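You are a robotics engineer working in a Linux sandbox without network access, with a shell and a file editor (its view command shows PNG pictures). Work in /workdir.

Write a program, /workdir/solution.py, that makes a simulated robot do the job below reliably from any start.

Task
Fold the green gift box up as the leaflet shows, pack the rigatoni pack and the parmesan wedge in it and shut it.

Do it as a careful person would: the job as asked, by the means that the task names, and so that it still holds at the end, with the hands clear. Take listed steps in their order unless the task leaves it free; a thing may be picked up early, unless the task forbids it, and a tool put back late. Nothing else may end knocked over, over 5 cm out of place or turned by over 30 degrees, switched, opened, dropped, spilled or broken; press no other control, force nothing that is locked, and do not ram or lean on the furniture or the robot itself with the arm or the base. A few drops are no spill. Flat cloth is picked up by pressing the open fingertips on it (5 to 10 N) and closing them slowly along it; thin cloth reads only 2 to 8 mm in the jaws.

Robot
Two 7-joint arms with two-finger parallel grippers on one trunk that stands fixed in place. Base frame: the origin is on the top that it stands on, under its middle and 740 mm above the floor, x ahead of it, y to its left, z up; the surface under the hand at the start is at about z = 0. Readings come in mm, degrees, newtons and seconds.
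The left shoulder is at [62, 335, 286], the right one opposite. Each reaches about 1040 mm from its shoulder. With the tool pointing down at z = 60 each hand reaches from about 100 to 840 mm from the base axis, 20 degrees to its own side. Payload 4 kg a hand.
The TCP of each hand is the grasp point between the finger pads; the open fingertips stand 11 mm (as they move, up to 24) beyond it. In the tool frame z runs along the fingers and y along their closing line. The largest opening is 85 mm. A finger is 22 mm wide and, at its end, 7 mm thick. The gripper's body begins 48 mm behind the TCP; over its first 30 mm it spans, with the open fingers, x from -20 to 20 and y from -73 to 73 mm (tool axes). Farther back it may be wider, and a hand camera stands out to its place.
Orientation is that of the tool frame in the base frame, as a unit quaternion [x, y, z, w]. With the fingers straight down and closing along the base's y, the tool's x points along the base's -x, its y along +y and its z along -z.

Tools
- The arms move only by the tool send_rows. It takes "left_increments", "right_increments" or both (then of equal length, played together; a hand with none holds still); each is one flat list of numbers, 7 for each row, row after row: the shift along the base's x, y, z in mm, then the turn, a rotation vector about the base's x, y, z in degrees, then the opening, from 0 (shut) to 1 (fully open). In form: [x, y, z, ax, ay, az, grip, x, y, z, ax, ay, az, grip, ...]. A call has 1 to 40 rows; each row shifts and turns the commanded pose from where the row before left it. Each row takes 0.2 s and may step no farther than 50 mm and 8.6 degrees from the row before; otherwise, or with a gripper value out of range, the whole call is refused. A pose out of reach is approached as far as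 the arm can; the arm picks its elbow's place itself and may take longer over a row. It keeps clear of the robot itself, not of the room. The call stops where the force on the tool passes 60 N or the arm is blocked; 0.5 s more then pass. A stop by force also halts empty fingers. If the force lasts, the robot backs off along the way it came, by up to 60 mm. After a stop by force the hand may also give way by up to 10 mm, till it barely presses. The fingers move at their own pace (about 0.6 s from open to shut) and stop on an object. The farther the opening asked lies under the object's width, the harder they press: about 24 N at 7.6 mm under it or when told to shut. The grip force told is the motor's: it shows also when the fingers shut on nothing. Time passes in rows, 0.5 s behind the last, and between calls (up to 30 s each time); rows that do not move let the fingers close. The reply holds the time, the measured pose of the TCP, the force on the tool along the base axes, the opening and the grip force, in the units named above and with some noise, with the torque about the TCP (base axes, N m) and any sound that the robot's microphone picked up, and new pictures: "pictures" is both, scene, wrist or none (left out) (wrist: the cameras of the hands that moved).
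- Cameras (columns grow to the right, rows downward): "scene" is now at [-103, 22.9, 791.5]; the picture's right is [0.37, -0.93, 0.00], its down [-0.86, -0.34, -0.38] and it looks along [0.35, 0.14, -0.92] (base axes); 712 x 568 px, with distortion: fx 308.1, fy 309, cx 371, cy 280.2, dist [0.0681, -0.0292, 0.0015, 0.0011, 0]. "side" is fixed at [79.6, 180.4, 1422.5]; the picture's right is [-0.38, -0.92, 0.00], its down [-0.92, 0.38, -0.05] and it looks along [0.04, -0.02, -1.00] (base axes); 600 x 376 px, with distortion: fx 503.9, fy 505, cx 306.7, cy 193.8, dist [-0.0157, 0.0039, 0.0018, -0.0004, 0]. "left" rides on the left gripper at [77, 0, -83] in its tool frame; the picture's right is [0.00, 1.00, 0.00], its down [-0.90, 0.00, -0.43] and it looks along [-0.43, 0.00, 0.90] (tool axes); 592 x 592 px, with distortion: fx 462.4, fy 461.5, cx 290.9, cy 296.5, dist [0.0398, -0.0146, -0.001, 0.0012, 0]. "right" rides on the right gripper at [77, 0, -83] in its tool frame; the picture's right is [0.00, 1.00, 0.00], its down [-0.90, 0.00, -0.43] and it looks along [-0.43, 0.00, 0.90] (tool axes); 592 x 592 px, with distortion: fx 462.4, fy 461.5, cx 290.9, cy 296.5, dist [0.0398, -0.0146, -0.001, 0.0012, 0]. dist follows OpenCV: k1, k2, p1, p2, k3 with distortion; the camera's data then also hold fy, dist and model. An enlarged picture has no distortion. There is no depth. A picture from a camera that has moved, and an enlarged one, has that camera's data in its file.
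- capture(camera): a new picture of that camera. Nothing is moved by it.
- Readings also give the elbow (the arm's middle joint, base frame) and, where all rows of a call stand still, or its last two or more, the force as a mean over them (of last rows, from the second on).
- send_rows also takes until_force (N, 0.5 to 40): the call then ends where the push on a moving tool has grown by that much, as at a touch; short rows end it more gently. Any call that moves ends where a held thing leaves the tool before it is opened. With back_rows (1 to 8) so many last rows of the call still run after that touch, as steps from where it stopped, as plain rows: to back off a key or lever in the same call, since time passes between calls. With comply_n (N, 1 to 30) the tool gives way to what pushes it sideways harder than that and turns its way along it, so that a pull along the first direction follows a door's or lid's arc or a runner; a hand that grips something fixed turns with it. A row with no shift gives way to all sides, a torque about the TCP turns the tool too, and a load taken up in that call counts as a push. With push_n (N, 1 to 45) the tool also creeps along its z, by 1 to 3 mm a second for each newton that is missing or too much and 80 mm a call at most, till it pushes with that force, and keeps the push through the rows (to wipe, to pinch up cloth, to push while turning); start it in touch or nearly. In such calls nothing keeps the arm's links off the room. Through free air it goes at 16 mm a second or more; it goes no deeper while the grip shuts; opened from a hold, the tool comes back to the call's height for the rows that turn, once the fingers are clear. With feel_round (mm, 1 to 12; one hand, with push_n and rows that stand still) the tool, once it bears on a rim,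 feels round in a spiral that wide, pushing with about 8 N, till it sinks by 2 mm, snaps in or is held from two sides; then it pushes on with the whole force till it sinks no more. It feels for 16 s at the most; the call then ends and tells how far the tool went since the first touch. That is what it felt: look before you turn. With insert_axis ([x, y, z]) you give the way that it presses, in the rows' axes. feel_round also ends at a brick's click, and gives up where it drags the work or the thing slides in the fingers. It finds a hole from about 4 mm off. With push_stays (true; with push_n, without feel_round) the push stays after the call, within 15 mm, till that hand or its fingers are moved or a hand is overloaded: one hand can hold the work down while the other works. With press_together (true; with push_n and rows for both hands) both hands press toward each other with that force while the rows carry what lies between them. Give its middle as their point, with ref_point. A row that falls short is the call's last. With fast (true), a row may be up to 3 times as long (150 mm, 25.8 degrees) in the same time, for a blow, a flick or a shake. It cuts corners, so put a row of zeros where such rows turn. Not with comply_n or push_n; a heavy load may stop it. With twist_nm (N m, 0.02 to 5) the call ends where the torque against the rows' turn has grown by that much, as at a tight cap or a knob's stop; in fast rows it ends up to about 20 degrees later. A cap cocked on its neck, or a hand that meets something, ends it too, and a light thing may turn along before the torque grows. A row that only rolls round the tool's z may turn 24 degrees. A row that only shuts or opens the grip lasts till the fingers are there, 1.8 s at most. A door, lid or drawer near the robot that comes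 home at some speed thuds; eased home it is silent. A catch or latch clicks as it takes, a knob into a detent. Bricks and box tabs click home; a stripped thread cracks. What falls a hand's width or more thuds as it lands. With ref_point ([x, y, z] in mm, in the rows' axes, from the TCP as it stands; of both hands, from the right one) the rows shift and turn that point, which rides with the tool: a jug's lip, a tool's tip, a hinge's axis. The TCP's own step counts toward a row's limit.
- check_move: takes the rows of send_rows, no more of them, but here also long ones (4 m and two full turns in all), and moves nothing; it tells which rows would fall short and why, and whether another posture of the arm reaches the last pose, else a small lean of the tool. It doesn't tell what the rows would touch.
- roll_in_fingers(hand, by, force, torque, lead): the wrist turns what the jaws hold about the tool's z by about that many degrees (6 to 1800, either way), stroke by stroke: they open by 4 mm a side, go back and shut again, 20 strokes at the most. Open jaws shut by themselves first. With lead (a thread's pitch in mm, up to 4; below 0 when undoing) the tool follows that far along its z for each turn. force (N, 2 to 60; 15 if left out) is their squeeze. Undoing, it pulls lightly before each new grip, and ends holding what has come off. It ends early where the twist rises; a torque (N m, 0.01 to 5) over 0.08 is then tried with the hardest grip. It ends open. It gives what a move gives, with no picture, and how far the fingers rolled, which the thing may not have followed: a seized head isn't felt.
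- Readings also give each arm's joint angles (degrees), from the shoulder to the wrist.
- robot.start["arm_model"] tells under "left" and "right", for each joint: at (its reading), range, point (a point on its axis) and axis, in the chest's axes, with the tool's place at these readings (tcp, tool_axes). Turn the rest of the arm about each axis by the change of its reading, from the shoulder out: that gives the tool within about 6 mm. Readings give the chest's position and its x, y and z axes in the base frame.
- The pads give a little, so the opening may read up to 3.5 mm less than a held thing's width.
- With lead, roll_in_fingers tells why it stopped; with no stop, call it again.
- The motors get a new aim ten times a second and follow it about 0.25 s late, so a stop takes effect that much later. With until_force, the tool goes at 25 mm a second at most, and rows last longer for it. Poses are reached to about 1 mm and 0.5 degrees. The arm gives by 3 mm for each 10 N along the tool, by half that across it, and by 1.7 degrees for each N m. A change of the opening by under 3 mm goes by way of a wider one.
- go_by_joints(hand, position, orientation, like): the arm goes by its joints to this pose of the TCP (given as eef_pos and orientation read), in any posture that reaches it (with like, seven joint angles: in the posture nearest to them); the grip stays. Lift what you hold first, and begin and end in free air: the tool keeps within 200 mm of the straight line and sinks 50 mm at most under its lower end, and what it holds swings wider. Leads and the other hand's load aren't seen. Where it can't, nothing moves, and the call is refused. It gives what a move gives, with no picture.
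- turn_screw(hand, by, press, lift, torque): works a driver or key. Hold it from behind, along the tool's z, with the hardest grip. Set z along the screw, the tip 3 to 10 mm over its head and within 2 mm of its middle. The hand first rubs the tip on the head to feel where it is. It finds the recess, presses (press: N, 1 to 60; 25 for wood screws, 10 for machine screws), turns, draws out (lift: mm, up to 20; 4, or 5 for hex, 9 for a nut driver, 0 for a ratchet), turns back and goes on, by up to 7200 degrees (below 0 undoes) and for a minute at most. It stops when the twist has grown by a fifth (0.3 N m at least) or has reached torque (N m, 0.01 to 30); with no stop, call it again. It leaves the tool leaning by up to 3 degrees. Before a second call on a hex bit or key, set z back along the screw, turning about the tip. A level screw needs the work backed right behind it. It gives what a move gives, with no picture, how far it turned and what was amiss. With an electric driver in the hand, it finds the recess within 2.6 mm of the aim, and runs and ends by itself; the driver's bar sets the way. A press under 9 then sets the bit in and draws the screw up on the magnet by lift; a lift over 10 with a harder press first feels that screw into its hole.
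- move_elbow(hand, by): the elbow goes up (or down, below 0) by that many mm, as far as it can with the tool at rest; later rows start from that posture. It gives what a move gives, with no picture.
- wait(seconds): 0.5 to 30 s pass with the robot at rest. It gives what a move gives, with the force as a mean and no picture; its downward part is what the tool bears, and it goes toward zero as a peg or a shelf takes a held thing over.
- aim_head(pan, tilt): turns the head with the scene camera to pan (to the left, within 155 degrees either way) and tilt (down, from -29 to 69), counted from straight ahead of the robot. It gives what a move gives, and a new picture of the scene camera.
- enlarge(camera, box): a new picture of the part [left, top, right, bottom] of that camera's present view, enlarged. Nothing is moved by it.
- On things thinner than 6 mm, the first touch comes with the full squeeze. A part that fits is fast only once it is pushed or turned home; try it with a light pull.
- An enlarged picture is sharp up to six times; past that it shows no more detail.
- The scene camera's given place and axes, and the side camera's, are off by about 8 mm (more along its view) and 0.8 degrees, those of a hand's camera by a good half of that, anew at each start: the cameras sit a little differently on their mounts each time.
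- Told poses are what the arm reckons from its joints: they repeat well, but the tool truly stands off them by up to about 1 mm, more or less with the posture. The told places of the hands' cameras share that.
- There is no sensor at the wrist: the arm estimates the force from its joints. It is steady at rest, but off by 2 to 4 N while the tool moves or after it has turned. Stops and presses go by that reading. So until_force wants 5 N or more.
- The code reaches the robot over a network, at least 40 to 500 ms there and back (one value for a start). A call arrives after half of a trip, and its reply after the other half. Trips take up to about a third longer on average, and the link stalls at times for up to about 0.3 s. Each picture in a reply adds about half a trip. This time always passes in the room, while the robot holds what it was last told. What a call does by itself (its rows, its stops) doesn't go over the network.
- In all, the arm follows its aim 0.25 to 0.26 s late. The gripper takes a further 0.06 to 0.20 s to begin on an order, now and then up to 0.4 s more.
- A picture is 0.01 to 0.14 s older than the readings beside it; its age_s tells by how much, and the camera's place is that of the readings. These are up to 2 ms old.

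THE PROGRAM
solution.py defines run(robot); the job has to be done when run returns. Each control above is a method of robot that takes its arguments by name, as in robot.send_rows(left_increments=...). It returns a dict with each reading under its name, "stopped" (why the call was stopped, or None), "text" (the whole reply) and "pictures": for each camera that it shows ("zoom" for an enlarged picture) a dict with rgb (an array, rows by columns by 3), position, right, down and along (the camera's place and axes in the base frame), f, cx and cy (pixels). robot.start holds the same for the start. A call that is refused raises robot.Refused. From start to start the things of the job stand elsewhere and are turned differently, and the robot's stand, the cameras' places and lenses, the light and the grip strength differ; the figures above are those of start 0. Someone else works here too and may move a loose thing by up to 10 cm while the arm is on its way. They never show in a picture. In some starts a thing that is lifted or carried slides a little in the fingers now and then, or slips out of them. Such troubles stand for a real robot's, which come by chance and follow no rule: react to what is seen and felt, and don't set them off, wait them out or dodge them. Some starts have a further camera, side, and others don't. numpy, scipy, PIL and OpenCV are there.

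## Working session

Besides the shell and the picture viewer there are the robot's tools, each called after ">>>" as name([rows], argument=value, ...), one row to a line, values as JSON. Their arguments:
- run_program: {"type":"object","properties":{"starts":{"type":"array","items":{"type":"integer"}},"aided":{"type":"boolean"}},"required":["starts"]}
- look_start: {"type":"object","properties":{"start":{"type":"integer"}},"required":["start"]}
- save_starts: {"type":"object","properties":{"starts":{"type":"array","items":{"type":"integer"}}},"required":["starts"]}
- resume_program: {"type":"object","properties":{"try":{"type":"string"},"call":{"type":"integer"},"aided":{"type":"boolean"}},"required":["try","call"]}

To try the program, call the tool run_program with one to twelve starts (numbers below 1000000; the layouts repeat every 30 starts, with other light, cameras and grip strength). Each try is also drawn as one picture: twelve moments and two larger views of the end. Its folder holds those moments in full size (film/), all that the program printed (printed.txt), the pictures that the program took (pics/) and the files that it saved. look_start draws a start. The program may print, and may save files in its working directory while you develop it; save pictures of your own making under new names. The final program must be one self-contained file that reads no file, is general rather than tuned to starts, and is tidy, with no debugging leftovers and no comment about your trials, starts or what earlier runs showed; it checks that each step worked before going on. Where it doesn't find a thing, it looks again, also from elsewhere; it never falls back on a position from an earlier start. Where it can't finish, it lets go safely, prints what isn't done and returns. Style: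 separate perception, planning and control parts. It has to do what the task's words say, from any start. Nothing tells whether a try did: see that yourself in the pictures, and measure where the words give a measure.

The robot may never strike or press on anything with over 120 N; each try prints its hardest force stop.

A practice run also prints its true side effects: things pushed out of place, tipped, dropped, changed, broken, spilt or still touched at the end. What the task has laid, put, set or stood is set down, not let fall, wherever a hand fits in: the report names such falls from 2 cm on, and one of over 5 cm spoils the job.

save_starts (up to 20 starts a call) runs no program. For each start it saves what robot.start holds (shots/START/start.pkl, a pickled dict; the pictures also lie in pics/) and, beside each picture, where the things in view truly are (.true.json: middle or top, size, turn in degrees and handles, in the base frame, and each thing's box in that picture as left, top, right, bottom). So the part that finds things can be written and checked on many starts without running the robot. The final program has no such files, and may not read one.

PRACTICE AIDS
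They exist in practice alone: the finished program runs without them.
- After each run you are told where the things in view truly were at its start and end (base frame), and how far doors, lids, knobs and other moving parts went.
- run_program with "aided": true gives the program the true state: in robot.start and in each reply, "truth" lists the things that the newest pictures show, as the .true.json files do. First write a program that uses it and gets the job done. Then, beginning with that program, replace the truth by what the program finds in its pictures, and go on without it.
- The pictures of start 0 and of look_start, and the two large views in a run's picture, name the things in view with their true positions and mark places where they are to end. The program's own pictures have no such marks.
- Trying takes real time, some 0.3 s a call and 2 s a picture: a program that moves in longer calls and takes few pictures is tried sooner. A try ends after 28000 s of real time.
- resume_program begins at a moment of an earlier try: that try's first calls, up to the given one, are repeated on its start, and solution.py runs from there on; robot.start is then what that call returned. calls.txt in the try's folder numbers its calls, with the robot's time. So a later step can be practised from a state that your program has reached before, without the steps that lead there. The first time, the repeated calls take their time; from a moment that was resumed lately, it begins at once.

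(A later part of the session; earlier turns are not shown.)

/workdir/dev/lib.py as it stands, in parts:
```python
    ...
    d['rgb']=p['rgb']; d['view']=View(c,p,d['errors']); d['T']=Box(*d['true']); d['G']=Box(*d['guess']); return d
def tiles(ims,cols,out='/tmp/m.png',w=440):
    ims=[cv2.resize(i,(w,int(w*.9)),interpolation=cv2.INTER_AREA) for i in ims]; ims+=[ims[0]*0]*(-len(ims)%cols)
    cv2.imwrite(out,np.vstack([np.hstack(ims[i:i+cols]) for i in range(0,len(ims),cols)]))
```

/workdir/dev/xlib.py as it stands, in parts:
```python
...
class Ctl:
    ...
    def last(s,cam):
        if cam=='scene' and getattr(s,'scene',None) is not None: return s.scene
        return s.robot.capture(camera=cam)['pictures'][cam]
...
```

```bash
cd /workdir; python3 - <<'E'
import cv2,glob,numpy as np
ims=[]
for s in (185,198,208,202,187,181,193,204):
    f=sorted(glob.glob(f'runs/074_start{s}/film/*.png'))
    for p in (f[0],f[-1]):
        im=cv2.imread(p); h,w=im.shape[:2]; im=cv2.resize(im,(440,int(440*h/w)),interpolation=cv2.INTER_AREA)
        cv2.putText(im,f'{s} {p.split("/")[-1][3:-4]}',(5,20),0,0.6,(0,255,255),2); ims.append(im)
print(h,w)
H=max(i.shape[0] for i in ims); ims=[cv2.copyMakeBorder(i,0,H-i.shape[0],0,0,0) for i in ims]
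cv2.imwrite('/tmp/m.png',np.vstack([np.hstack(ims[i:i+4]) for i in range(0,16,4)]))
E
for d in runs/074_*; do echo $d $(grep -c . $d/printed.txt) $(grep -i -o -h "hardest[^;]*" $d/calls.txt | tail -1); done; head -3 runs/074_start204/calls.txt | cut -c1-200
```

```text
400 640
runs/074_start181 1
runs/074_start185 1
runs/074_start187 1
runs/074_start188 1
runs/074_start190 1
runs/074_start193 1
runs/074_start198 1
runs/074_start200 1
runs/074_start202 1
runs/074_start204 2
runs/074_start206 1
runs/074_start208 1
1 1.6 s aim_head
2 6.4 s send_rows
3 13.1 s go_by_joints
```

View /tmp/m.png

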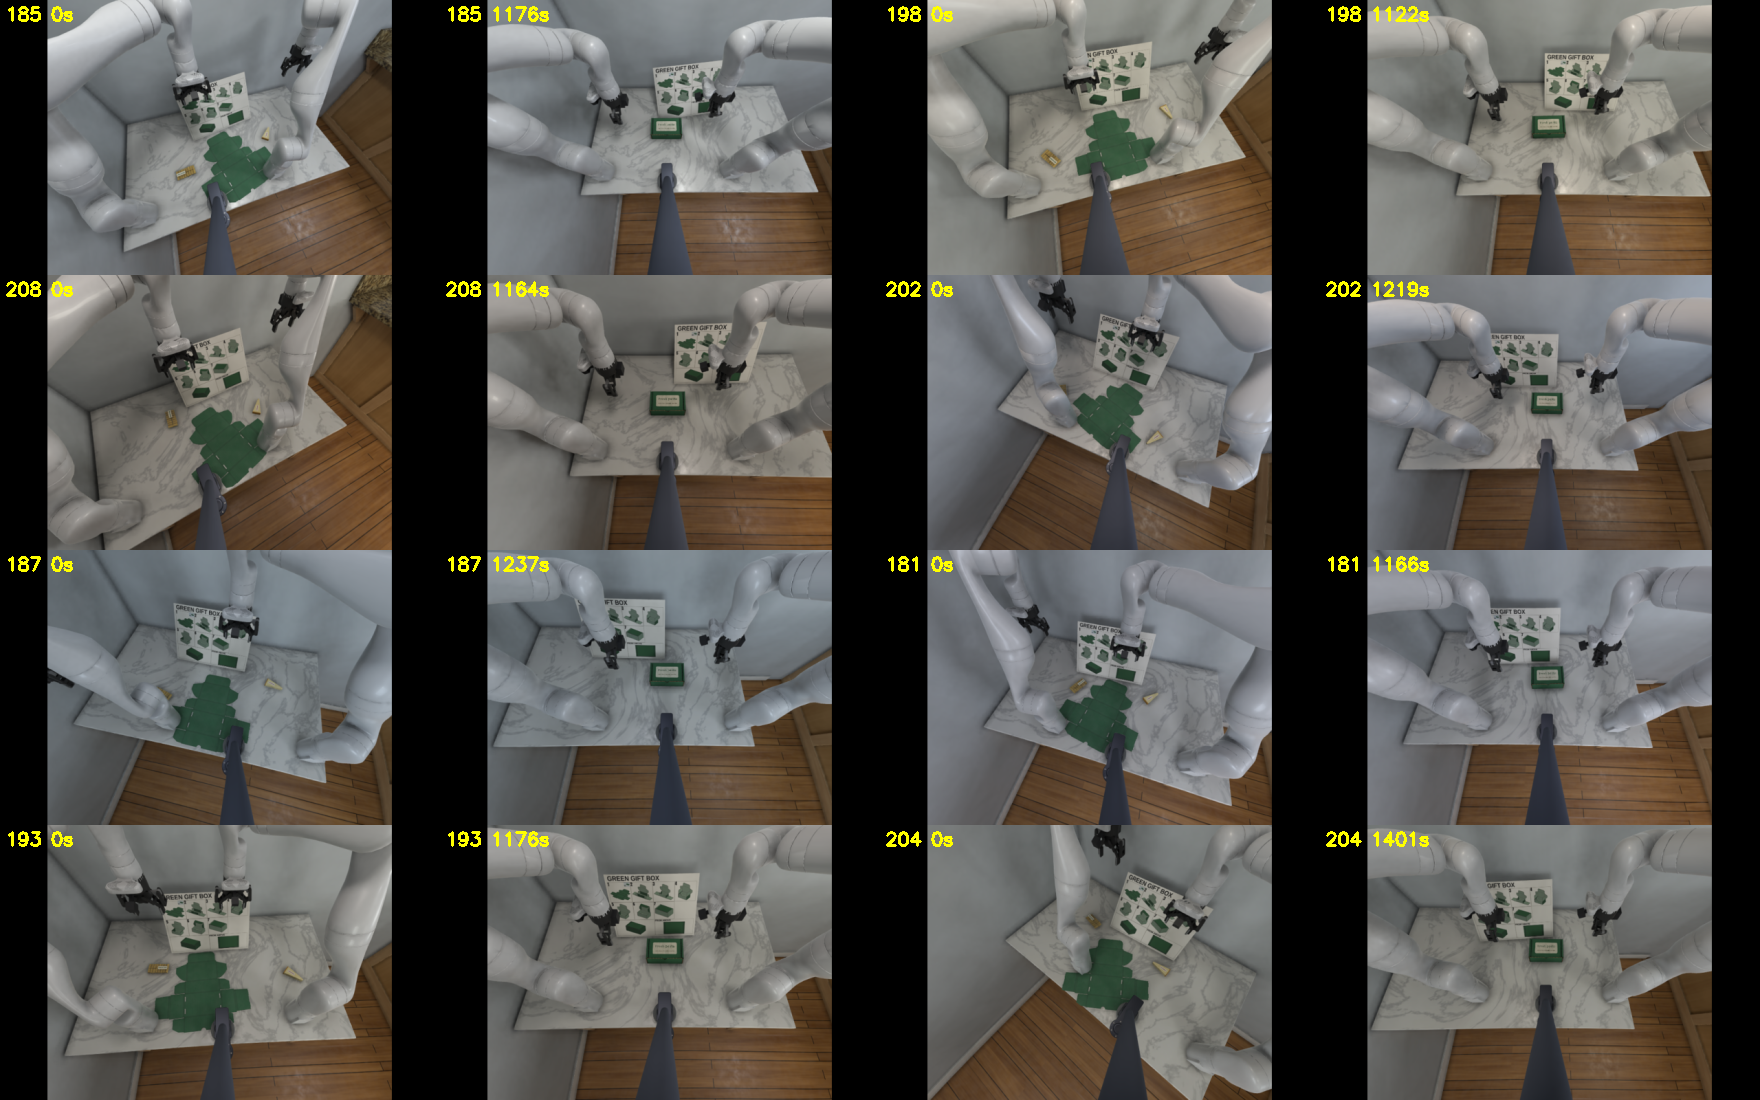

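```bash
cd /workdir; cat > /tmp/leaf.py <<'E'
import cv2,glob,sys,json,numpy as np
L={185:(503,-150),198:(519,-194),206:(505,-201),208:(531,-246),188:(466,205),190:(473,143),200:(472,250),204:(468,176),202:(533,152),187:(519,221),181:(506,148),193:(504,54)}
L={k%30:v for k,v in L.items()}
sys.path.insert(0,'dev'); from lib import View
for d in sorted(glob.glob(f'runs/{sys.argv[1]}_*')):
    s=int(d.split('start')[1])
    first=sorted(glob.glob(d+'/pics/*_scene.png')); last=cv2.imread(sorted(glob.glob(d+'/film/*.png'))[-1])
    cols=np.flatnonzero(last.max(axis=(0,2))>8); last=last[:,cols[0]:cols[-1]+1]
    p=[f for f in first if not f.split('/')[-1].startswith('000')][0]
    a=cv2.imread(p); b=cv2.resize(last,a.shape[1::-1],interpolation=cv2.INTER_CUBIC)
    sift=cv2.SIFT_create(contrastThreshold=0.01)
    def feats(i): return sift.detectAndCompute(cv2.resize(cv2.cvtColor(i,cv2.COLOR_BGR2GRAY),None,fx=2,fy=2,interpolation=cv2.INTER_CUBIC),None)
    (k1,d1),(k2,d2)=feats(a),feats(b)
    M=[m for m,n in cv2.BFMatcher().knnMatch(d1,d2,2) if m.distance<0.7*n.distance]
    A=np.array([k1[m.queryIdx].pt for m in M])/2; B=np.array([k2[m.trainIdx].pt for m in M])/2
    r,g,bl=[cv2.GaussianBlur(a[...,i].astype(float),(0,0),1) for i in (2,1,0)]
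    green=((g-r)/(g+5)>0.17)&(np.arange(a.shape[0])[:,None]<215)
    near=cv2.dilate(green.astype(np.uint8),np.ones((9,9)))[A[:,1].astype(int),A[:,0].astype(int)]>0
    D=B-A; bg=np.median(D[~near],axis=0)
    print(s,p.split('/')[-1],near.sum(),'leaflet shift px',(np.median(D[near],axis=0)-bg).round(2),'background',bg.round(2))
E
python3 /tmp/leaf.py 074
```

```text
181 001_scene.png 22 leaflet shift px [0.56 0.51] background [-0.02 -0.03]
185 001_scene.png 21 leaflet shift px [0.01 0.25] background [-0.03 -0.01]
187 001_scene.png 23 leaflet shift px [0.09 0.16] background [ 0.02 -0.04]
188 001_scene.png 24 leaflet shift px [0.51 0.06] background [-0.    0.02]
190 001_scene.png 17 leaflet shift px [-0.05 -0.1 ] background [-0.01 -0.01]
193 001_scene.png 32 leaflet shift px [-0.01  0.05] background [-0.01 -0.02]
198 001_scene.png 11 leaflet shift px [ 0.03 -0.04] background [0. 0.]
200 001_scene.png 19 leaflet shift px [0.22 0.  ] background [0.03 0.02]
202 001_scene.png 29 leaflet shift px [-0.01  0.01] background [-0.01 -0.01]
204 001_scene.png 17 leaflet shift px [-0.07 -0.05] background [-0.01  0.02]
206 001_scene.png 22 leaflet shift px [-0.11 -0.05] background [0.04 0.03]
208 001_scene.png 15 leaflet shift px [-0.07  0.05] background [0.   0.01]
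```

>>> run_program(starts=[3000,3002,3003,3004,3006,3009,3011,3012,3014])

```text
start 3000: the program ran to its end; ended at 1139 s after 443 calls; force stops 0; side effects: none; picture: runs/075_start3000/film.png
truly, at the start (base frame, mm): green gift box middle [137.0, 143.0, 2.0], turned -119.0 degrees; rigatoni pack middle [251.0, 497.0, 10.0], turned -178.0 degrees; green gift box inside top [140.0, 141.0, 3.0], turned -119.0 degrees; parmesan wedge middle [159.0, -188.0, 9.0], turned -145.0 degrees; leaflet middle [501.0, 77.0, 133.0], turned -87.0 degrees; green gift box tuck flap middle [356.0, 24.0, 2.0], turned to -0.0 degrees (shut 90.0, open 0.0); green gift box lid middle [285.0, 62.0, 2.0], turned to -0.0 degrees (shut 90.0, open 0.0); green gift box left lid wing middle [333.0, 150.0, 2.0], turned to 0.0 degrees (shut 90.0, open 0.0); green gift box right lid wing middle [237.0, -26.0, 2.0], turned to 0.0 degrees (shut 90.0, open 0.0); green gift box back wall middle [212.0, 102.0, 2.0], turned to -0.0 degrees (shut 90.0, open 0.0); green gift box left back ear middle [262.0, 198.0, 2.0], turned to 0.0 degrees (shut 90.0, open 0.0); green gift box right back ear middle [158.0, 8.0, 2.0], turned to 0.0 degrees (shut 90.0, open 0.0); green gift box left inner wall middle [227.0, 309.0, 2.0], turned to 0.0 degrees (shut 90.0, open 0.0); green gift box left wall top middle [211.0, 279.0, 2.0], turned to 0.0 degrees (shut 90.0, open 0.0); green gift box left outer wall middle [194.0, 249.0, 2.0], turned to -0.0 degrees (shut 90.0, open 0.0); green gift box right outer wall middle [79.0, 38.0, 2.0], turned to -0.0 degrees (shut 90.0, open 0.0)
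truly, at the end (base frame, mm): green gift box middle [294.0, -1.0, 2.0], turned -89.0 degrees; rigatoni pack middle [296.0, -2.0, 13.0], turned 91.0 degrees; green gift box inside top [298.0, -1.0, 3.0], turned -89.0 degrees; parmesan wedge middle [300.0, -10.0, 31.0], turned -89.0 degrees; green gift box left wall top middle [293.0, 84.0, 64.0], turned to 91.3 degrees (shut 90.0, open 0.0); green gift box right wall top middle [296.0, -86.0, 65.0], turned to 88.9 degrees (shut 90.0, open 0.0); green gift box left outer wall middle [293.0, 88.0, 33.0], turned to 89.6 degrees (shut 90.0, open 0.0); green gift box left lid wing middle [294.0, 74.0, 39.0], turned to 95.5 degrees (shut 90.0, open 0.0); green gift box left front ear middle [263.0, 84.0, 32.0], turned to 89.5 degrees (shut 90.0, open 0.0); green gift box left inner wall middle [293.0, 81.0, 33.0], turned to 88.0 degrees (shut 90.0, open 0.0); green gift box left back ear middle [323.0, 85.0, 31.0], turned to 89.5 degrees (shut 90.0, open 0.0); green gift box right outer wall middle [296.0, -89.0, 33.0], turned to 89.6 degrees (shut 90.0, open 0.0); green gift box right lid wing middle [297.0, -76.0, 39.0], turned to 94.7 degrees (shut 90.0, open 0.0); green gift box right front ear middle [265.0, -86.0, 32.0], turned to 89.5 degrees (shut 90.0, open 0.0); green gift box right inner wall middle [296.0, -82.0, 34.0], turned to 90.5 degrees (shut 90.0, open 0.0); green gift box right back ear middle [325.0, -85.0, 31.0], turned to 89.5 degrees (shut 90.0, open 0.0)
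truly, parts that move: green gift box tuck flap turns from 90 (shut) to 0 (open) degrees: -0 at the start, -7.1 to 121.7 on the way, 88.3 at the end; green gift box lid turns from 90 (shut) to 0 (open) degrees: -0 at the start, -42.6 to 91.3 on the way, 91.3 at the end; green gift box left lid wing turns from 90 (shut) to 0 (open) degrees: 0 at the start, -2.1 to 160.6 on the way, 95.5 at the end; green gift box right lid wing turns from 90 (shut) to 0 (open) degrees: 0 at the start, 0 to 159.4 on the way, 94.7 at the end; green gift box back wall turns from 90 (shut) to 0 (open) degrees: -0 at the start, -0.1 to 148.2 on the way, 91.2 at the end; green gift box left back ear turns from 90 (shut) to 0 (open) degrees: 0 at the start, -27.8 to 147.4 on the way, 89.5 at the end; green gift box right back ear turns from 90 (shut) to 0 (open) degrees: 0 at the start, -27.8 to 149.3 on the way, 89.5 at the end; green gift box left inner wall turns from 90 (shut) to 0 (open) degrees: 0 at the start, 0 to 137.2 on the way, 88 at the end
The box is folded, packed and shut.

start 3002: the program ran to its end; ended at 1193 s after 489 calls; force stops 0; side effects: none; picture: runs/075_start3002/film.png
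truly, at the start (base frame, mm): green gift box middle [78.0, 164.0, 2.0], turned -68.0 degrees; rigatoni pack middle [285.0, 429.0, 10.0], turned 54.0 degrees; green gift box inside top [82.0, 166.0, 3.0], turned -68.0 degrees; parmesan wedge middle [264.0, -80.0, 9.0], turned -147.0 degrees; leaflet middle [501.0, 176.0, 133.0], turned -90.0 degrees; green gift box right lid wing middle [273.0, 134.0, 2.0], turned to 0.0 degrees (shut 90.0, open 0.0); green gift box right back ear middle [196.0, 94.0, 2.0], turned to 0.0 degrees (shut 90.0, open 0.0); green gift box tuck flap middle [310.0, 257.0, 2.0], turned to -0.0 degrees (shut 90.0, open 0.0); green gift box right inner wall middle [148.0, -11.0, 2.0], turned to 0.0 degrees (shut 90.0, open 0.0); green gift box lid middle [236.0, 227.0, 2.0], turned to -0.0 degrees (shut 90.0, open 0.0); green gift box right wall top middle [135.0, 21.0, 2.0], turned to 0.0 degrees (shut 90.0, open 0.0); green gift box right outer wall middle [123.0, 53.0, 2.0], turned to -0.0 degrees (shut 90.0, open 0.0); green gift box back wall middle [158.0, 196.0, 2.0], turned to -0.0 degrees (shut 90.0, open 0.0); green gift box left lid wing middle [199.0, 320.0, 2.0], turned to 0.0 degrees (shut 90.0, open 0.0); green gift box right front ear middle [40.0, 32.0, 2.0], turned to -0.0 degrees (shut 90.0, open 0.0); green gift box left back ear middle [116.0, 297.0, 2.0], turned to 0.0 degrees (shut 90.0, open 0.0)
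truly, at the end (base frame, mm): green gift box middle [295.0, 0.0, 2.0], turned -90.0 degrees; rigatoni pack middle [295.0, -1.0, 13.0], turned -90.0 degrees; green gift box inside top [299.0, 0.0, 3.0], turned -90.0 degrees; parmesan wedge middle [296.0, -9.0, 31.0], turned -90.0 degrees; green gift box left wall top middle [295.0, 85.0, 65.0], turned to 87.3 degrees (shut 90.0, open 0.0); green gift box right wall top middle [295.0, -85.0, 64.0], turned to 91.7 degrees (shut 90.0, open 0.0); green gift box left outer wall middle [295.0, 89.0, 33.0], turned to 89.6 degrees (shut 90.0, open 0.0); green gift box left lid wing middle [296.0, 75.0, 39.0], turned to 94.8 degrees (shut 90.0, open 0.0); green gift box left front ear middle [264.0, 85.0, 32.0], turned to 89.5 degrees (shut 90.0, open 0.0); green gift box left inner wall middle [295.0, 81.0, 34.0], turned to 92.1 degrees (shut 90.0, open 0.0); green gift box left back ear middle [324.0, 85.0, 31.0], turned to 89.5 degrees (shut 90.0, open 0.0); green gift box right outer wall middle [296.0, -89.0, 33.0], turned to 89.6 degrees (shut 90.0, open 0.0); green gift box right lid wing middle [297.0, -76.0, 39.0], turned to 93.6 degrees (shut 90.0, open 0.0); green gift box right front ear middle [265.0, -85.0, 32.0], turned to 89.5 degrees (shut 90.0, open 0.0); green gift box right inner wall middle [295.0, -81.0, 33.0], turned to 87.7 degrees (shut 90.0, open 0.0); green gift box right back ear middle [325.0, -85.0, 31.0], turned to 89.5 degrees (shut 90.0, open 0.0)
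truly, parts that move: green gift box right lid wing turns from 90 (shut) to 0 (open) degrees: 0 at the start, 0 to 157.7 on the way, 93.6 at the end; green gift box right back ear turns from 90 (shut) to 0 (open) degrees: 0 at the start, -27.9 to 142.1 on the way, 89.5 at the end; green gift box tuck flap turns from 90 (shut) to 0 (open) degrees: -0 at the start, -6.5 to 117.6 on the way, 88.3 at the end; green gift box right inner wall turns from 90 (shut) to 0 (open) degrees: 0 at the start, 0 to 133.7 on the way, 87.7 at the end; green gift box lid turns from 90 (shut) to 0 (open) degrees: -0 at the start, -45.8 to 91.3 on the way, 91.3 at the end; green gift box right wall top turns from 90 (shut) to 0 (open) degrees: 0 at the start, -0.7 to 93.8 on the way, 91.7 at the end; green gift box right outer wall turns from 90 (shut) to 0 (open) degrees: -0 at the start, -6.1 to 90.5 on the way, 89.6 at the end; green gift box back wall turns from 90 (shut) to 0 (open) degrees: -0 at the start, -0.1 to 148.3 on the way, 91.2 at the end
The box is folded, packed and shut.

start 3003: the program ran to its end; ended at 1306 s after 467 calls; force stops 0; side effects: none; picture: runs/075_start3003/film.png
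truly, at the start (base frame, mm): green gift box middle [109.0, 151.0, 2.0], turned -95.0 degrees; rigatoni pack middle [300.0, 367.0, 10.0], turned -123.0 degrees; green gift box inside top [113.0, 151.0, 3.0], turned -95.0 degrees; parmesan wedge middle [379.0, -241.0, 9.0], turned 117.0 degrees; leaflet middle [502.0, 109.0, 133.0], turned -87.0 degrees; green gift box tuck flap middle [357.0, 128.0, 2.0], turned to -0.0 degrees (shut 90.0, open 0.0); green gift box right lid wing middle [268.0, 36.0, 2.0], turned to 0.0 degrees (shut 90.0, open 0.0); green gift box lid middle [278.0, 135.0, 2.0], turned to -0.0 degrees (shut 90.0, open 0.0); green gift box right back ear middle [182.0, 35.0, 2.0], turned to 0.0 degrees (shut 90.0, open 0.0); green gift box back wall middle [194.0, 143.0, 2.0], turned to -0.0 degrees (shut 90.0, open 0.0); green gift box left lid wing middle [287.0, 235.0, 2.0], turned to 0.0 degrees (shut 90.0, open 0.0); green gift box right outer wall middle [98.0, 32.0, 2.0], turned to -0.0 degrees (shut 90.0, open 0.0); green gift box right wall top middle [94.0, -3.0, 2.0], turned to 0.0 degrees (shut 90.0, open 0.0); green gift box left back ear middle [203.0, 252.0, 2.0], turned to 0.0 degrees (shut 90.0, open 0.0); green gift box right inner wall middle [91.0, -37.0, 2.0], turned to 0.0 degrees (shut 90.0, open 0.0)
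truly, at the end (base frame, mm): green gift box middle [294.0, -1.0, 2.0], turned -90.0 degrees; rigatoni pack middle [295.0, -1.0, 13.0], turned 90.0 degrees; green gift box inside top [298.0, -1.0, 3.0], turned -90.0 degrees; parmesan wedge middle [298.0, 16.0, 31.0], turned 89.0 degrees; green gift box left wall top middle [294.0, 84.0, 64.0], turned to 92.1 degrees (shut 90.0, open 0.0); green gift box right wall top middle [293.0, -87.0, 65.0], turned to 88.6 degrees (shut 90.0, open 0.0); green gift box left outer wall middle [295.0, 87.0, 33.0], turned to 89.6 degrees (shut 90.0, open 0.0); green gift box left front ear middle [264.0, 84.0, 32.0], turned to 89.5 degrees (shut 90.0, open 0.0); green gift box left lid wing middle [296.0, 74.0, 39.0], turned to 94.9 degrees (shut 90.0, open 0.0); green gift box left inner wall middle [294.0, 80.0, 33.0], turned to 87.3 degrees (shut 90.0, open 0.0); green gift box left back ear middle [324.0, 84.0, 31.0], turned to 89.5 degrees (shut 90.0, open 0.0); green gift box right outer wall middle [293.0, -90.0, 33.0], turned to 89.6 degrees (shut 90.0, open 0.0); green gift box right lid wing middle [294.0, -77.0, 39.0], turned to 94.3 degrees (shut 90.0, open 0.0); green gift box right front ear middle [263.0, -86.0, 32.0], turned to 89.5 degrees (shut 90.0, open 0.0); green gift box right inner wall middle [293.0, -83.0, 34.0], turned to 90.7 degrees (shut 90.0, open 0.0); green gift box right back ear middle [323.0, -87.0, 31.0], turned to 89.5 degrees (shut 90.0, open 0.0)
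truly, parts that move: green gift box tuck flap turns from 90 (shut) to 0 (open) degrees: -0 at the start, -7.9 to 118.1 on the way, 88.3 at the end; green gift box right lid wing turns from 90 (shut) to 0 (open) degrees: 0 at the start, 0 to 158.4 on the way, 94.3 at the end; green gift box lid turns from 90 (shut) to 0 (open) degrees: -0 at the start, -45.8 to 91.3 on the way, 91.3 at the end; green gift box right back ear turns from 90 (shut) to 0 (open) degrees: 0 at the start, -27.8 to 147.4 on the way, 89.5 at the end; green gift box back wall turns from 90 (shut) to 0 (open) degrees: -0 at the start, -0.1 to 148.2 on the way, 91.2 at the end; green gift box left lid wing turns from 90 (shut) to 0 (open) degrees: 0 at the start, -0.6 to 159.3 on the way, 94.9 at the end; green gift box right outer wall turns from 90 (shut) to 0 (open) degrees: -0 at the start, -0.1 to 90.5 on the way, 89.6 at the end; green gift box right wall top turns from 90 (shut) to 0 (open) degrees: 0 at the start, 0 to 90.7 on the way, 88.6 at the end
The box is folded, packed and shut.

start 3004: the program ran to its end; ended at 1256 s after 489 calls; force stops 0; side effects: none; picture: runs/075_start3004/film.png
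truly, at the start (base frame, mm): green gift box middle [136.0, -31.0, 2.0], turned -90.0 degrees; rigatoni pack middle [317.0, 268.0, 10.0], turned -164.0 degrees; green gift box inside top [140.0, -31.0, 3.0], turned -90.0 degrees; parmesan wedge middle [370.0, -218.0, 9.0], turned 100.0 degrees; leaflet middle [521.0, 35.0, 133.0], turned -88.0 degrees; green gift box left lid wing middle [306.0, 70.0, 2.0], turned to 0.0 degrees (shut 90.0, open 0.0); green gift box right lid wing middle [306.0, -131.0, 2.0], turned to 0.0 degrees (shut 90.0, open 0.0); green gift box tuck flap middle [386.0, -30.0, 2.0], turned to -0.0 degrees (shut 90.0, open 0.0); green gift box left back ear middle [220.0, 78.0, 2.0], turned to 0.0 degrees (shut 90.0, open 0.0); green gift box lid middle [306.0, -30.0, 2.0], turned to -0.0 degrees (shut 90.0, open 0.0); green gift box right back ear middle [221.0, -139.0, 2.0], turned to 0.0 degrees (shut 90.0, open 0.0); green gift box back wall middle [222.0, -31.0, 2.0], turned to -0.0 degrees (shut 90.0, open 0.0); green gift box left inner wall middle [136.0, 158.0, 2.0], turned to 0.0 degrees (shut 90.0, open 0.0); green gift box left wall top middle [136.0, 124.0, 2.0], turned to 0.0 degrees (shut 90.0, open 0.0); green gift box left outer wall middle [136.0, 89.0, 2.0], turned to -0.0 degrees (shut 90.0, open 0.0)
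truly, at the end (base frame, mm): green gift box middle [300.0, -1.0, 2.0], turned -91.0 degrees; rigatoni pack middle [303.0, -3.0, 13.0], turned 89.0 degrees; green gift box inside top [304.0, -1.0, 3.0], turned -91.0 degrees; parmesan wedge middle [307.0, 15.0, 31.0], turned 89.0 degrees; green gift box left wall top middle [301.0, 84.0, 64.0], turned to 92.6 degrees (shut 90.0, open 0.0); green gift box right wall top middle [299.0, -86.0, 65.0], turned to 84.8 degrees (shut 90.0, open 0.0); green gift box left outer wall middle [301.0, 88.0, 33.0], turned to 89.6 degrees (shut 90.0, open 0.0); green gift box left front ear middle [270.0, 85.0, 32.0], turned to 89.5 degrees (shut 90.0, open 0.0); green gift box left lid wing middle [302.0, 75.0, 39.0], turned to 94.1 degrees (shut 90.0, open 0.0); green gift box left inner wall middle [301.0, 81.0, 33.0], turned to 86.8 degrees (shut 90.0, open 0.0); green gift box left back ear middle [330.0, 84.0, 31.0], turned to 89.5 degrees (shut 90.0, open 0.0); green gift box right outer wall middle [299.0, -89.0, 33.0], turned to 89.6 degrees (shut 90.0, open 0.0); green gift box right lid wing middle [300.0, -76.0, 39.0], turned to 93.6 degrees (shut 90.0, open 0.0); green gift box right front ear middle [268.0, -86.0, 32.0], turned to 89.5 degrees (shut 90.0, open 0.0); green gift box right inner wall middle [299.0, -82.0, 34.0], turned to 94.5 degrees (shut 90.0, open 0.0); green gift box right back ear middle [329.0, -86.0, 31.0], turned to 89.5 degrees (shut 90.0, open 0.0)
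truly, parts that move: green gift box left lid wing turns from 90 (shut) to 0 (open) degrees: 0 at the start, 0 to 157.9 on the way, 94.1 at the end; green gift box right lid wing turns from 90 (shut) to 0 (open) degrees: 0 at the start, -1.4 to 157.1 on the way, 93.6 at the end; green gift box tuck flap turns from 90 (shut) to 0 (open) degrees: -0 at the start, -7.3 to 117.6 on the way, 88.3 at the end; green gift box left back ear turns from 90 (shut) to 0 (open) degrees: 0 at the start, -25.9 to 146.9 on the way, 89.5 at the end; green gift box lid turns from 90 (shut) to 0 (open) degrees: -0 at the start, -41.9 to 91.3 on the way, 91.3 at the end; green gift box right back ear turns from 90 (shut) to 0 (open) degrees: 0 at the start, -25.9 to 145.1 on the way, 89.5 at the end; green gift box back wall turns from 90 (shut) to 0 (open) degrees: -0 at the start, -0.1 to 147.1 on the way, 91.2 at the end; green gift box left inner wall turns from 90 (shut) to 0 (open) degrees: 0 at the start, -0.1 to 140.1 on the way, 86.8 at the end
pack the parmesan wedge: stopped in row 1 (right hand): the held thing left the tool; the commanded pose is now the measured one
The box is folded, packed and shut.

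start 3006: the program ran to its end; ended at 1126 s after 457 calls; force stops 0; side effects: none; picture: runs/075_start3006/film.png
truly, at the start (base frame, mm): green gift box middle [67.0, 163.0, 2.0], turned -122.0 degrees; rigatoni pack middle [323.0, 267.0, 10.0], turned 166.0 degrees; green gift box inside top [71.0, 161.0, 3.0], turned -122.0 degrees; parmesan wedge middle [299.0, -153.0, 9.0], turned -101.0 degrees; leaflet middle [512.0, 99.0, 133.0], turned -87.0 degrees; green gift box tuck flap middle [278.0, 29.0, 2.0], turned to -0.0 degrees (shut 90.0, open 0.0); green gift box left lid wing middle [264.0, 156.0, 2.0], turned to 0.0 degrees (shut 90.0, open 0.0); green gift box lid middle [210.0, 72.0, 2.0], turned to -0.0 degrees (shut 90.0, open 0.0); green gift box right lid wing middle [157.0, -13.0, 2.0], turned to 0.0 degrees (shut 90.0, open 0.0); green gift box left back ear middle [197.0, 209.0, 2.0], turned to 0.0 degrees (shut 90.0, open 0.0); green gift box back wall middle [140.0, 117.0, 2.0], turned to -0.0 degrees (shut 90.0, open 0.0); green gift box right back ear middle [80.0, 26.0, 2.0], turned to 0.0 degrees (shut 90.0, open 0.0); green gift box left outer wall middle [132.0, 264.0, 2.0], turned to -0.0 degrees (shut 90.0, open 0.0); green gift box left wall top middle [151.0, 293.0, 2.0], turned to 0.0 degrees (shut 90.0, open 0.0)
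truly, at the end (base frame, mm): green gift box middle [300.0, 1.0, 2.0], turned -91.0 degrees; rigatoni pack middle [302.0, -2.0, 13.0], turned 89.0 degrees; green gift box inside top [304.0, 1.0, 3.0], turned -91.0 degrees; parmesan wedge middle [304.0, -10.0, 31.0], turned -91.0 degrees; green gift box left wall top middle [301.0, 86.0, 65.0], turned to 90.3 degrees (shut 90.0, open 0.0); green gift box right wall top middle [299.0, -84.0, 65.0], turned to 88.7 degrees (shut 90.0, open 0.0); green gift box left outer wall middle [301.0, 90.0, 33.0], turned to 89.6 degrees (shut 90.0, open 0.0); green gift box left front ear middle [271.0, 87.0, 32.0], turned to 89.5 degrees (shut 90.0, open 0.0); green gift box left lid wing middle [302.0, 76.0, 39.0], turned to 95.8 degrees (shut 90.0, open 0.0); green gift box left inner wall middle [301.0, 83.0, 34.0], turned to 89.1 degrees (shut 90.0, open 0.0); green gift box left back ear middle [331.0, 86.0, 31.0], turned to 89.5 degrees (shut 90.0, open 0.0); green gift box right outer wall middle [299.0, -87.0, 33.0], turned to 89.6 degrees (shut 90.0, open 0.0); green gift box right lid wing middle [300.0, -74.0, 39.0], turned to 93.7 degrees (shut 90.0, open 0.0); green gift box right front ear middle [269.0, -83.0, 32.0], turned to 89.5 degrees (shut 90.0, open 0.0); green gift box right inner wall middle [299.0, -80.0, 34.0], turned to 90.7 degrees (shut 90.0, open 0.0); green gift box right back ear middle [329.0, -84.0, 31.0], turned to 89.5 degrees (shut 90.0, open 0.0)
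truly, parts that move: green gift box tuck flap turns from 90 (shut) to 0 (open) degrees: -0 at the start, -6.3 to 118.1 on the way, 88.3 at the end; green gift box left lid wing turns from 90 (shut) to 0 (open) degrees: 0 at the start, -7.2 to 160.6 on the way, 95.8 at the end; green gift box lid turns from 90 (shut) to 0 (open) degrees: -0 at the start, -42.1 to 91.3 on the way, 91.3 at the end; green gift box right lid wing turns from 90 (shut) to 0 (open) degrees: 0 at the start, 0 to 157.6 on the way, 93.7 at the end; green gift box left back ear turns from 90 (shut) to 0 (open) degrees: 0 at the start, -28.2 to 148 on the way, 89.5 at the end; green gift box back wall turns from 90 (shut) to 0 (open) degrees: -0 at the start, -0.1 to 148.3 on the way, 91.2 at the end; green gift box right back ear turns from 90 (shut) to 0 (open) degrees: 0 at the start, -28.2 to 146.3 on the way, 89.5 at the end; green gift box left outer wall turns from 90 (shut) to 0 (open) degrees: -0 at the start, -4.2 to 90.5 on the way, 89.6 at the end
The box is folded, packed and shut.

start 3009: the program ran to its end; ended at 1171 s after 467 calls; force stops 0; side effects: none; picture: runs/075_start3009/film.png
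truly, at the start (base frame, mm): green gift box middle [107.0, -149.0, 2.0], turned -86.0 degrees; rigatoni pack middle [154.0, 175.0, 10.0], turned -40.0 degrees; green gift box inside top [111.0, -149.0, 3.0], turned -86.0 degrees; parmesan wedge middle [382.0, -307.0, 9.0], turned 172.0 degrees; leaflet middle [508.0, 29.0, 133.0], turned -93.0 degrees; green gift box left lid wing middle [270.0, -38.0, 2.0], turned to 0.0 degrees (shut 90.0, open 0.0); green gift box tuck flap middle [356.0, -133.0, 2.0], turned to -0.0 degrees (shut 90.0, open 0.0); green gift box lid middle [276.0, -138.0, 2.0], turned to -0.0 degrees (shut 90.0, open 0.0); green gift box left back ear middle [184.0, -35.0, 2.0], turned to 0.0 degrees (shut 90.0, open 0.0); green gift box back wall middle [192.0, -144.0, 2.0], turned to -0.0 degrees (shut 90.0, open 0.0); green gift box right lid wing middle [283.0, -238.0, 2.0], turned to 0.0 degrees (shut 90.0, open 0.0); green gift box left outer wall middle [99.0, -29.0, 2.0], turned to -0.0 degrees (shut 90.0, open 0.0); green gift box left wall top middle [97.0, 5.0, 2.0], turned to 0.0 degrees (shut 90.0, open 0.0); green gift box left inner wall middle [95.0, 40.0, 2.0], turned to 0.0 degrees (shut 90.0, open 0.0); green gift box right back ear middle [198.0, -252.0, 2.0], turned to 0.0 degrees (shut 90.0, open 0.0); green gift box left front ear middle [16.0, -46.0, 2.0], turned to -0.0 degrees (shut 90.0, open 0.0)
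truly, at the end (base frame, mm): green gift box middle [296.0, -2.0, 2.0], turned -90.0 degrees; rigatoni pack middle [298.0, -3.0, 13.0], turned -89.0 degrees; green gift box inside top [300.0, -2.0, 3.0], turned -90.0 degrees; parmesan wedge middle [300.0, -11.0, 31.0], turned -89.0 degrees; green gift box left wall top middle [296.0, 83.0, 65.0], turned to 87.5 degrees (shut 90.0, open 0.0); green gift box right wall top middle [296.0, -88.0, 65.0], turned to 88.2 degrees (shut 90.0, open 0.0); green gift box left outer wall middle [296.0, 86.0, 33.0], turned to 89.6 degrees (shut 90.0, open 0.0); green gift box left front ear middle [265.0, 83.0, 32.0], turned to 89.5 degrees (shut 90.0, open 0.0); green gift box left lid wing middle [297.0, 73.0, 39.0], turned to 94.4 degrees (shut 90.0, open 0.0); green gift box left inner wall middle [296.0, 79.0, 34.0], turned to 91.8 degrees (shut 90.0, open 0.0); green gift box left back ear middle [325.0, 83.0, 31.0], turned to 89.5 degrees (shut 90.0, open 0.0); green gift box right outer wall middle [296.0, -91.0, 33.0], turned to 89.6 degrees (shut 90.0, open 0.0); green gift box right lid wing middle [297.0, -77.0, 39.0], turned to 95.3 degrees (shut 90.0, open 0.0); green gift box right front ear middle [265.0, -87.0, 32.0], turned to 89.5 degrees (shut 90.0, open 0.0); green gift box right inner wall middle [296.0, -84.0, 34.0], turned to 91.1 degrees (shut 90.0, open 0.0); green gift box right back ear middle [325.0, -87.0, 31.0], turned to 89.5 degrees (shut 90.0, open 0.0)
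truly, parts that move: green gift box left lid wing turns from 90 (shut) to 0 (open) degrees: 0 at the start, 0 to 159.2 on the way, 94.4 at the end; green gift box tuck flap turns from 90 (shut) to 0 (open) degrees: -0 at the start, -6.5 to 120.9 on the way, 88.3 at the end; green gift box lid turns from 90 (shut) to 0 (open) degrees: -0 at the start, -43 to 91.3 on the way, 91.3 at the end; green gift box left back ear turns from 90 (shut) to 0 (open) degrees: 0 at the start, -31 to 146.9 on the way, 89.5 at the end; green gift box back wall turns from 90 (shut) to 0 (open) degrees: -0 at the start, -0.1 to 149 on the way, 91.2 at the end; green gift box right lid wing turns from 90 (shut) to 0 (open) degrees: 0 at the start, -6.6 to 160.8 on the way, 95.3 at the end; green gift box left outer wall turns from 90 (shut) to 0 (open) degrees: -0 at the start, -0.1 to 90.5 on the way, 89.6 at the end; green gift box left wall top turns from 90 (shut) to 0 (open) degrees: 0 at the start, 0 to 88.6 on the way, 87.5 at the end
The box is folded, packed and shut.

start 3011: the program ran to its end; ended at 1310 s after 505 calls; force stops 0; side effects: none; picture: runs/075_start3011/film.png
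truly, at the start (base frame, mm): green gift box middle [126.0, 158.0, 2.0], turned -62.0 degrees; rigatoni pack middle [398.0, 475.0, 10.0], turned -42.0 degrees; green gift box inside top [129.0, 160.0, 3.0], turned -62.0 degrees; parmesan wedge middle [177.0, -127.0, 9.0], turned 35.0 degrees; leaflet middle [504.0, 92.0, 133.0], turned -98.0 degrees; green gift box right lid wing middle [323.0, 150.0, 2.0], turned to 0.0 degrees (shut 90.0, open 0.0); green gift box right back ear middle [252.0, 102.0, 2.0], turned to 0.0 degrees (shut 90.0, open 0.0); green gift box right inner wall middle [216.0, -9.0, 2.0], turned to 0.0 degrees (shut 90.0, open 0.0); green gift box right wall top middle [200.0, 21.0, 2.0], turned to 0.0 degrees (shut 90.0, open 0.0); green gift box right outer wall middle [183.0, 52.0, 2.0], turned to -0.0 degrees (shut 90.0, open 0.0); green gift box lid middle [275.0, 238.0, 2.0], turned to -0.0 degrees (shut 90.0, open 0.0); green gift box back wall middle [201.0, 198.0, 2.0], turned to -0.0 degrees (shut 90.0, open 0.0); green gift box tuck flap middle [345.0, 277.0, 2.0], turned to -0.0 degrees (shut 90.0, open 0.0); green gift box right front ear middle [104.0, 22.0, 2.0], turned to -0.0 degrees (shut 90.0, open 0.0)
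truly, at the end (base frame, mm): green gift box middle [300.0, -1.0, 2.0], turned -91.0 degrees; rigatoni pack middle [304.0, -5.0, 13.0], turned 89.0 degrees; green gift box inside top [304.0, -1.0, 3.0], turned -91.0 degrees; parmesan wedge middle [307.0, 4.0, 31.0], turned 89.0 degrees; green gift box left wall top middle [301.0, 84.0, 65.0], turned to 90.3 degrees (shut 90.0, open 0.0); green gift box right wall top middle [299.0, -87.0, 65.0], turned to 89.8 degrees (shut 90.0, open 0.0); green gift box left outer wall middle [301.0, 87.0, 33.0], turned to 89.6 degrees (shut 90.0, open 0.0); green gift box left front ear middle [270.0, 84.0, 32.0], turned to 89.5 degrees (shut 90.0, open 0.0); green gift box left lid wing middle [302.0, 74.0, 39.0], turned to 94.4 degrees (shut 90.0, open 0.0); green gift box left inner wall middle [301.0, 80.0, 34.0], turned to 89.1 degrees (shut 90.0, open 0.0); green gift box left back ear middle [331.0, 83.0, 31.0], turned to 89.5 degrees (shut 90.0, open 0.0); green gift box right outer wall middle [299.0, -90.0, 33.0], turned to 89.6 degrees (shut 90.0, open 0.0); green gift box right lid wing middle [300.0, -77.0, 39.0], turned to 93.6 degrees (shut 90.0, open 0.0); green gift box right front ear middle [268.0, -86.0, 32.0], turned to 89.5 degrees (shut 90.0, open 0.0); green gift box right inner wall middle [299.0, -83.0, 34.0], turned to 89.6 degrees (shut 90.0, open 0.0); green gift box right back ear middle [328.0, -87.0, 31.0], turned to 89.5 degrees (shut 90.0, open 0.0)
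truly, parts that move: green gift box right lid wing turns from 90 (shut) to 0 (open) degrees: 0 at the start, -1.1 to 158.6 on the way, 93.6 at the end; green gift box right back ear turns from 90 (shut) to 0 (open) degrees: 0 at the start, -27.8 to 144 on the way, 89.5 at the end; green gift box right inner wall turns from 90 (shut) to 0 (open) degrees: 0 at the start, 0 to 137 on the way, 89.6 at the end; green gift box right wall top turns from 90 (shut) to 0 (open) degrees: 0 at the start, -0.7 to 91.8 on the way, 89.8 at the end; green gift box right outer wall turns from 90 (shut) to 0 (open) degrees: -0 at the start, -4.7 to 90.5 on the way, 89.6 at the end; green gift box lid turns from 90 (shut) to 0 (open) degrees: -0 at the start, -42.1 to 91.3 on the way, 91.3 at the end; green gift box back wall turns from 90 (shut) to 0 (open) degrees: -0 at the start, -0.1 to 148 on the way, 91.2 at the end; green gift box tuck flap turns from 90 (shut) to 0 (open) degrees: -0 at the start, -8 to 118.3 on the way, 88.3 at the end
The box is folded, packed and shut.

start 3012: the program ran to its end; ended at 1339 s after 475 calls; force stops 0; side effects: none; picture: runs/075_start3012/film.png
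truly, at the start (base frame, mm): green gift box middle [128.0, 131.0, 2.0], turned -108.0 degrees; rigatoni pack middle [298.0, 370.0, 10.0], turned -100.0 degrees; green gift box inside top [132.0, 130.0, 3.0], turned -108.0 degrees; parmesan wedge middle [367.0, -130.0, 9.0], turned 98.0 degrees; green gift box tuck flap middle [366.0, 53.0, 2.0], turned to -0.0 degrees (shut 90.0, open 0.0); leaflet middle [505.0, 181.0, 133.0], turned -89.0 degrees; green gift box lid middle [290.0, 78.0, 2.0], turned to -0.0 degrees (shut 90.0, open 0.0); green gift box right lid wing middle [258.0, -17.0, 2.0], turned to 0.0 degrees (shut 90.0, open 0.0); green gift box left lid wing middle [321.0, 173.0, 2.0], turned to 0.0 degrees (shut 90.0, open 0.0); green gift box back wall middle [210.0, 104.0, 2.0], turned to -0.0 degrees (shut 90.0, open 0.0); green gift box right back ear middle [174.0, 1.0, 2.0], turned to 0.0 degrees (shut 90.0, open 0.0); green gift box left back ear middle [242.0, 208.0, 2.0], turned to 0.0 degrees (shut 90.0, open 0.0); green gift box right outer wall middle [91.0, 17.0, 2.0], turned to -0.0 degrees (shut 90.0, open 0.0); green gift box left outer wall middle [166.0, 245.0, 2.0], turned to -0.0 degrees (shut 90.0, open 0.0); green gift box right wall top middle [80.0, -16.0, 2.0], turned to 0.0 degrees (shut 90.0, open 0.0); green gift box left wall top middle [177.0, 278.0, 2.0], turned to 0.0 degrees (shut 90.0, open 0.0)
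truly, at the end (base frame, mm): green gift box middle [300.0, -1.0, 2.0], turned -90.0 degrees; rigatoni pack middle [302.0, -2.0, 13.0], turned 89.0 degrees; green gift box inside top [304.0, -1.0, 3.0], turned -90.0 degrees; parmesan wedge middle [306.0, 12.0, 31.0], turned 89.0 degrees; green gift box left wall top middle [300.0, 84.0, 65.0], turned to 87.5 degrees (shut 90.0, open 0.0); green gift box right wall top middle [299.0, -87.0, 65.0], turned to 89.8 degrees (shut 90.0, open 0.0); green gift box left outer wall middle [300.0, 87.0, 33.0], turned to 89.6 degrees (shut 90.0, open 0.0); green gift box left front ear middle [269.0, 84.0, 32.0], turned to 89.5 degrees (shut 90.0, open 0.0); green gift box left lid wing middle [301.0, 73.0, 39.0], turned to 95.5 degrees (shut 90.0, open 0.0); green gift box left inner wall middle [300.0, 80.0, 34.0], turned to 91.8 degrees (shut 90.0, open 0.0); green gift box left back ear middle [329.0, 84.0, 31.0], turned to 89.5 degrees (shut 90.0, open 0.0); green gift box right outer wall middle [299.0, -90.0, 33.0], turned to 89.6 degrees (shut 90.0, open 0.0); green gift box right front ear middle [269.0, -86.0, 32.0], turned to 89.5 degrees (shut 90.0, open 0.0); green gift box right lid wing middle [301.0, -76.0, 39.0], turned to 95.1 degrees (shut 90.0, open 0.0); green gift box right inner wall middle [299.0, -83.0, 34.0], turned to 89.6 degrees (shut 90.0, open 0.0); green gift box right back ear middle [329.0, -86.0, 31.0], turned to 89.5 degrees (shut 90.0, open 0.0)
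truly, parts that move: green gift box tuck flap turns from 90 (shut) to 0 (open) degrees: -0 at the start, -7.4 to 118.3 on the way, 88.3 at the end; green gift box lid turns from 90 (shut) to 0 (open) degrees: -0 at the start, -43.9 to 91.3 on the way, 91.3 at the end; green gift box right lid wing turns from 90 (shut) to 0 (open) degrees: 0 at the start, 0 to 159.4 on the way, 95.1 at the end; green gift box left lid wing turns from 90 (shut) to 0 (open) degrees: 0 at the start, 0 to 160.3 on the way, 95.5 at the end; green gift box back wall turns from 90 (shut) to 0 (open) degrees: -0 at the start, -0.1 to 148.4 on the way, 91.2 at the end; green gift box right back ear turns from 90 (shut) to 0 (open) degrees: 0 at the start, -28.6 to 147.9 on the way, 89.5 at the end; green gift box left back ear turns from 90 (shut) to 0 (open) degrees: 0 at the start, -28.6 to 145.6 on the way, 89.5 at the end; green gift box right outer wall turns from 90 (shut) to 0 (open) degrees: -0 at the start, -0.1 to 90.5 on the way, 89.6 at the end
roll the left wall: stopped in row 1 (left hand): the arm was blocked (arm near the robot's body); the commanded pose is now the measured one
The box is folded, packed and shut.

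start 3014: the program ran to its end; ended at 1267 s after 471 calls; force stops 0; side effects: none; picture: runs/075_start3014/film.png
truly, at the start (base frame, mm): green gift box middle [102.0, 167.0, 2.0], turned -126.0 degrees; rigatoni pack middle [324.0, 333.0, 10.0], turned -68.0 degrees; green gift box inside top [105.0, 164.0, 3.0], turned -126.0 degrees; parmesan wedge middle [221.0, -122.0, 9.0], turned 177.0 degrees; leaflet middle [506.0, 81.0, 133.0], turned -83.0 degrees; green gift box tuck flap middle [304.0, 21.0, 2.0], turned to -0.0 degrees (shut 90.0, open 0.0); green gift box left lid wing middle [298.0, 149.0, 2.0], turned to 0.0 degrees (shut 90.0, open 0.0); green gift box lid middle [239.0, 68.0, 2.0], turned to -0.0 degrees (shut 90.0, open 0.0); green gift box left back ear middle [234.0, 206.0, 2.0], turned to 0.0 degrees (shut 90.0, open 0.0); green gift box back wall middle [171.0, 117.0, 2.0], turned to -0.0 degrees (shut 90.0, open 0.0); green gift box right lid wing middle [181.0, -14.0, 2.0], turned to 0.0 degrees (shut 90.0, open 0.0); green gift box right back ear middle [107.0, 29.0, 2.0], turned to 0.0 degrees (shut 90.0, open 0.0); green gift box left outer wall middle [172.0, 264.0, 2.0], turned to -0.0 degrees (shut 90.0, open 0.0); green gift box left wall top middle [192.0, 292.0, 2.0], turned to 0.0 degrees (shut 90.0, open 0.0); green gift box left inner wall middle [212.0, 320.0, 2.0], turned to 0.0 degrees (shut 90.0, open 0.0); green gift box right outer wall middle [32.0, 69.0, 2.0], turned to -0.0 degrees (shut 90.0, open 0.0)
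truly, at the end (base frame, mm): green gift box middle [301.0, 0.0, 2.0], turned -91.0 degrees; rigatoni pack middle [303.0, -1.0, 13.0], turned -91.0 degrees; green gift box inside top [305.0, 0.0, 3.0], turned -91.0 degrees; parmesan wedge middle [304.0, -11.0, 31.0], turned -91.0 degrees; green gift box left wall top middle [302.0, 86.0, 65.0], turned to 90.1 degrees (shut 90.0, open 0.0); green gift box right wall top middle [300.0, -85.0, 65.0], turned to 89.5 degrees (shut 90.0, open 0.0); green gift box left outer wall middle [302.0, 89.0, 33.0], turned to 89.6 degrees (shut 90.0, open 0.0); green gift box left front ear middle [272.0, 86.0, 32.0], turned to 89.5 degrees (shut 90.0, open 0.0); green gift box left lid wing middle [303.0, 75.0, 39.0], turned to 95.5 degrees (shut 90.0, open 0.0); green gift box left inner wall middle [302.0, 82.0, 34.0], turned to 89.2 degrees (shut 90.0, open 0.0); green gift box left back ear middle [332.0, 85.0, 31.0], turned to 89.5 degrees (shut 90.0, open 0.0); green gift box right outer wall middle [300.0, -88.0, 33.0], turned to 89.6 degrees (shut 90.0, open 0.0); green gift box right lid wing middle [301.0, -75.0, 39.0], turned to 94.6 degrees (shut 90.0, open 0.0); green gift box right front ear middle [269.0, -84.0, 32.0], turned to 89.5 degrees (shut 90.0, open 0.0); green gift box right inner wall middle [300.0, -81.0, 34.0], turned to 89.8 degrees (shut 90.0, open 0.0); green gift box right back ear middle [329.0, -85.0, 31.0], turned to 89.5 degrees (shut 90.0, open 0.0)
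truly, parts that move: green gift box tuck flap turns from 90 (shut) to 0 (open) degrees: -0 at the start, -6.3 to 121.5 on the way, 88.3 at the end; green gift box left lid wing turns from 90 (shut) to 0 (open) degrees: 0 at the start, -0.9 to 160.5 on the way, 95.5 at the end; green gift box lid turns from 90 (shut) to 0 (open) degrees: -0 at the start, -42.2 to 91.3 on the way, 91.3 at the end; green gift box left back ear turns from 90 (shut) to 0 (open) degrees: 0 at the start, -27.9 to 147.6 on the way, 89.5 at the end; green gift box back wall turns from 90 (shut) to 0 (open) degrees: -0 at the start, -0.1 to 148.3 on the way, 91.2 at the end; green gift box right lid wing turns from 90 (shut) to 0 (open) degrees: 0 at the start, 0 to 158.7 on the way, 94.6 at the end; green gift box right back ear turns from 90 (shut) to 0 (open) degrees: 0 at the start, -27.9 to 149.4 on the way, 89.5 at the end; green gift box left outer wall turns from 90 (shut) to 0 (open) degrees: -0 at the start, -5 to 90.5 on the way, 89.6 at the end
The box is folded, packed and shut.
```

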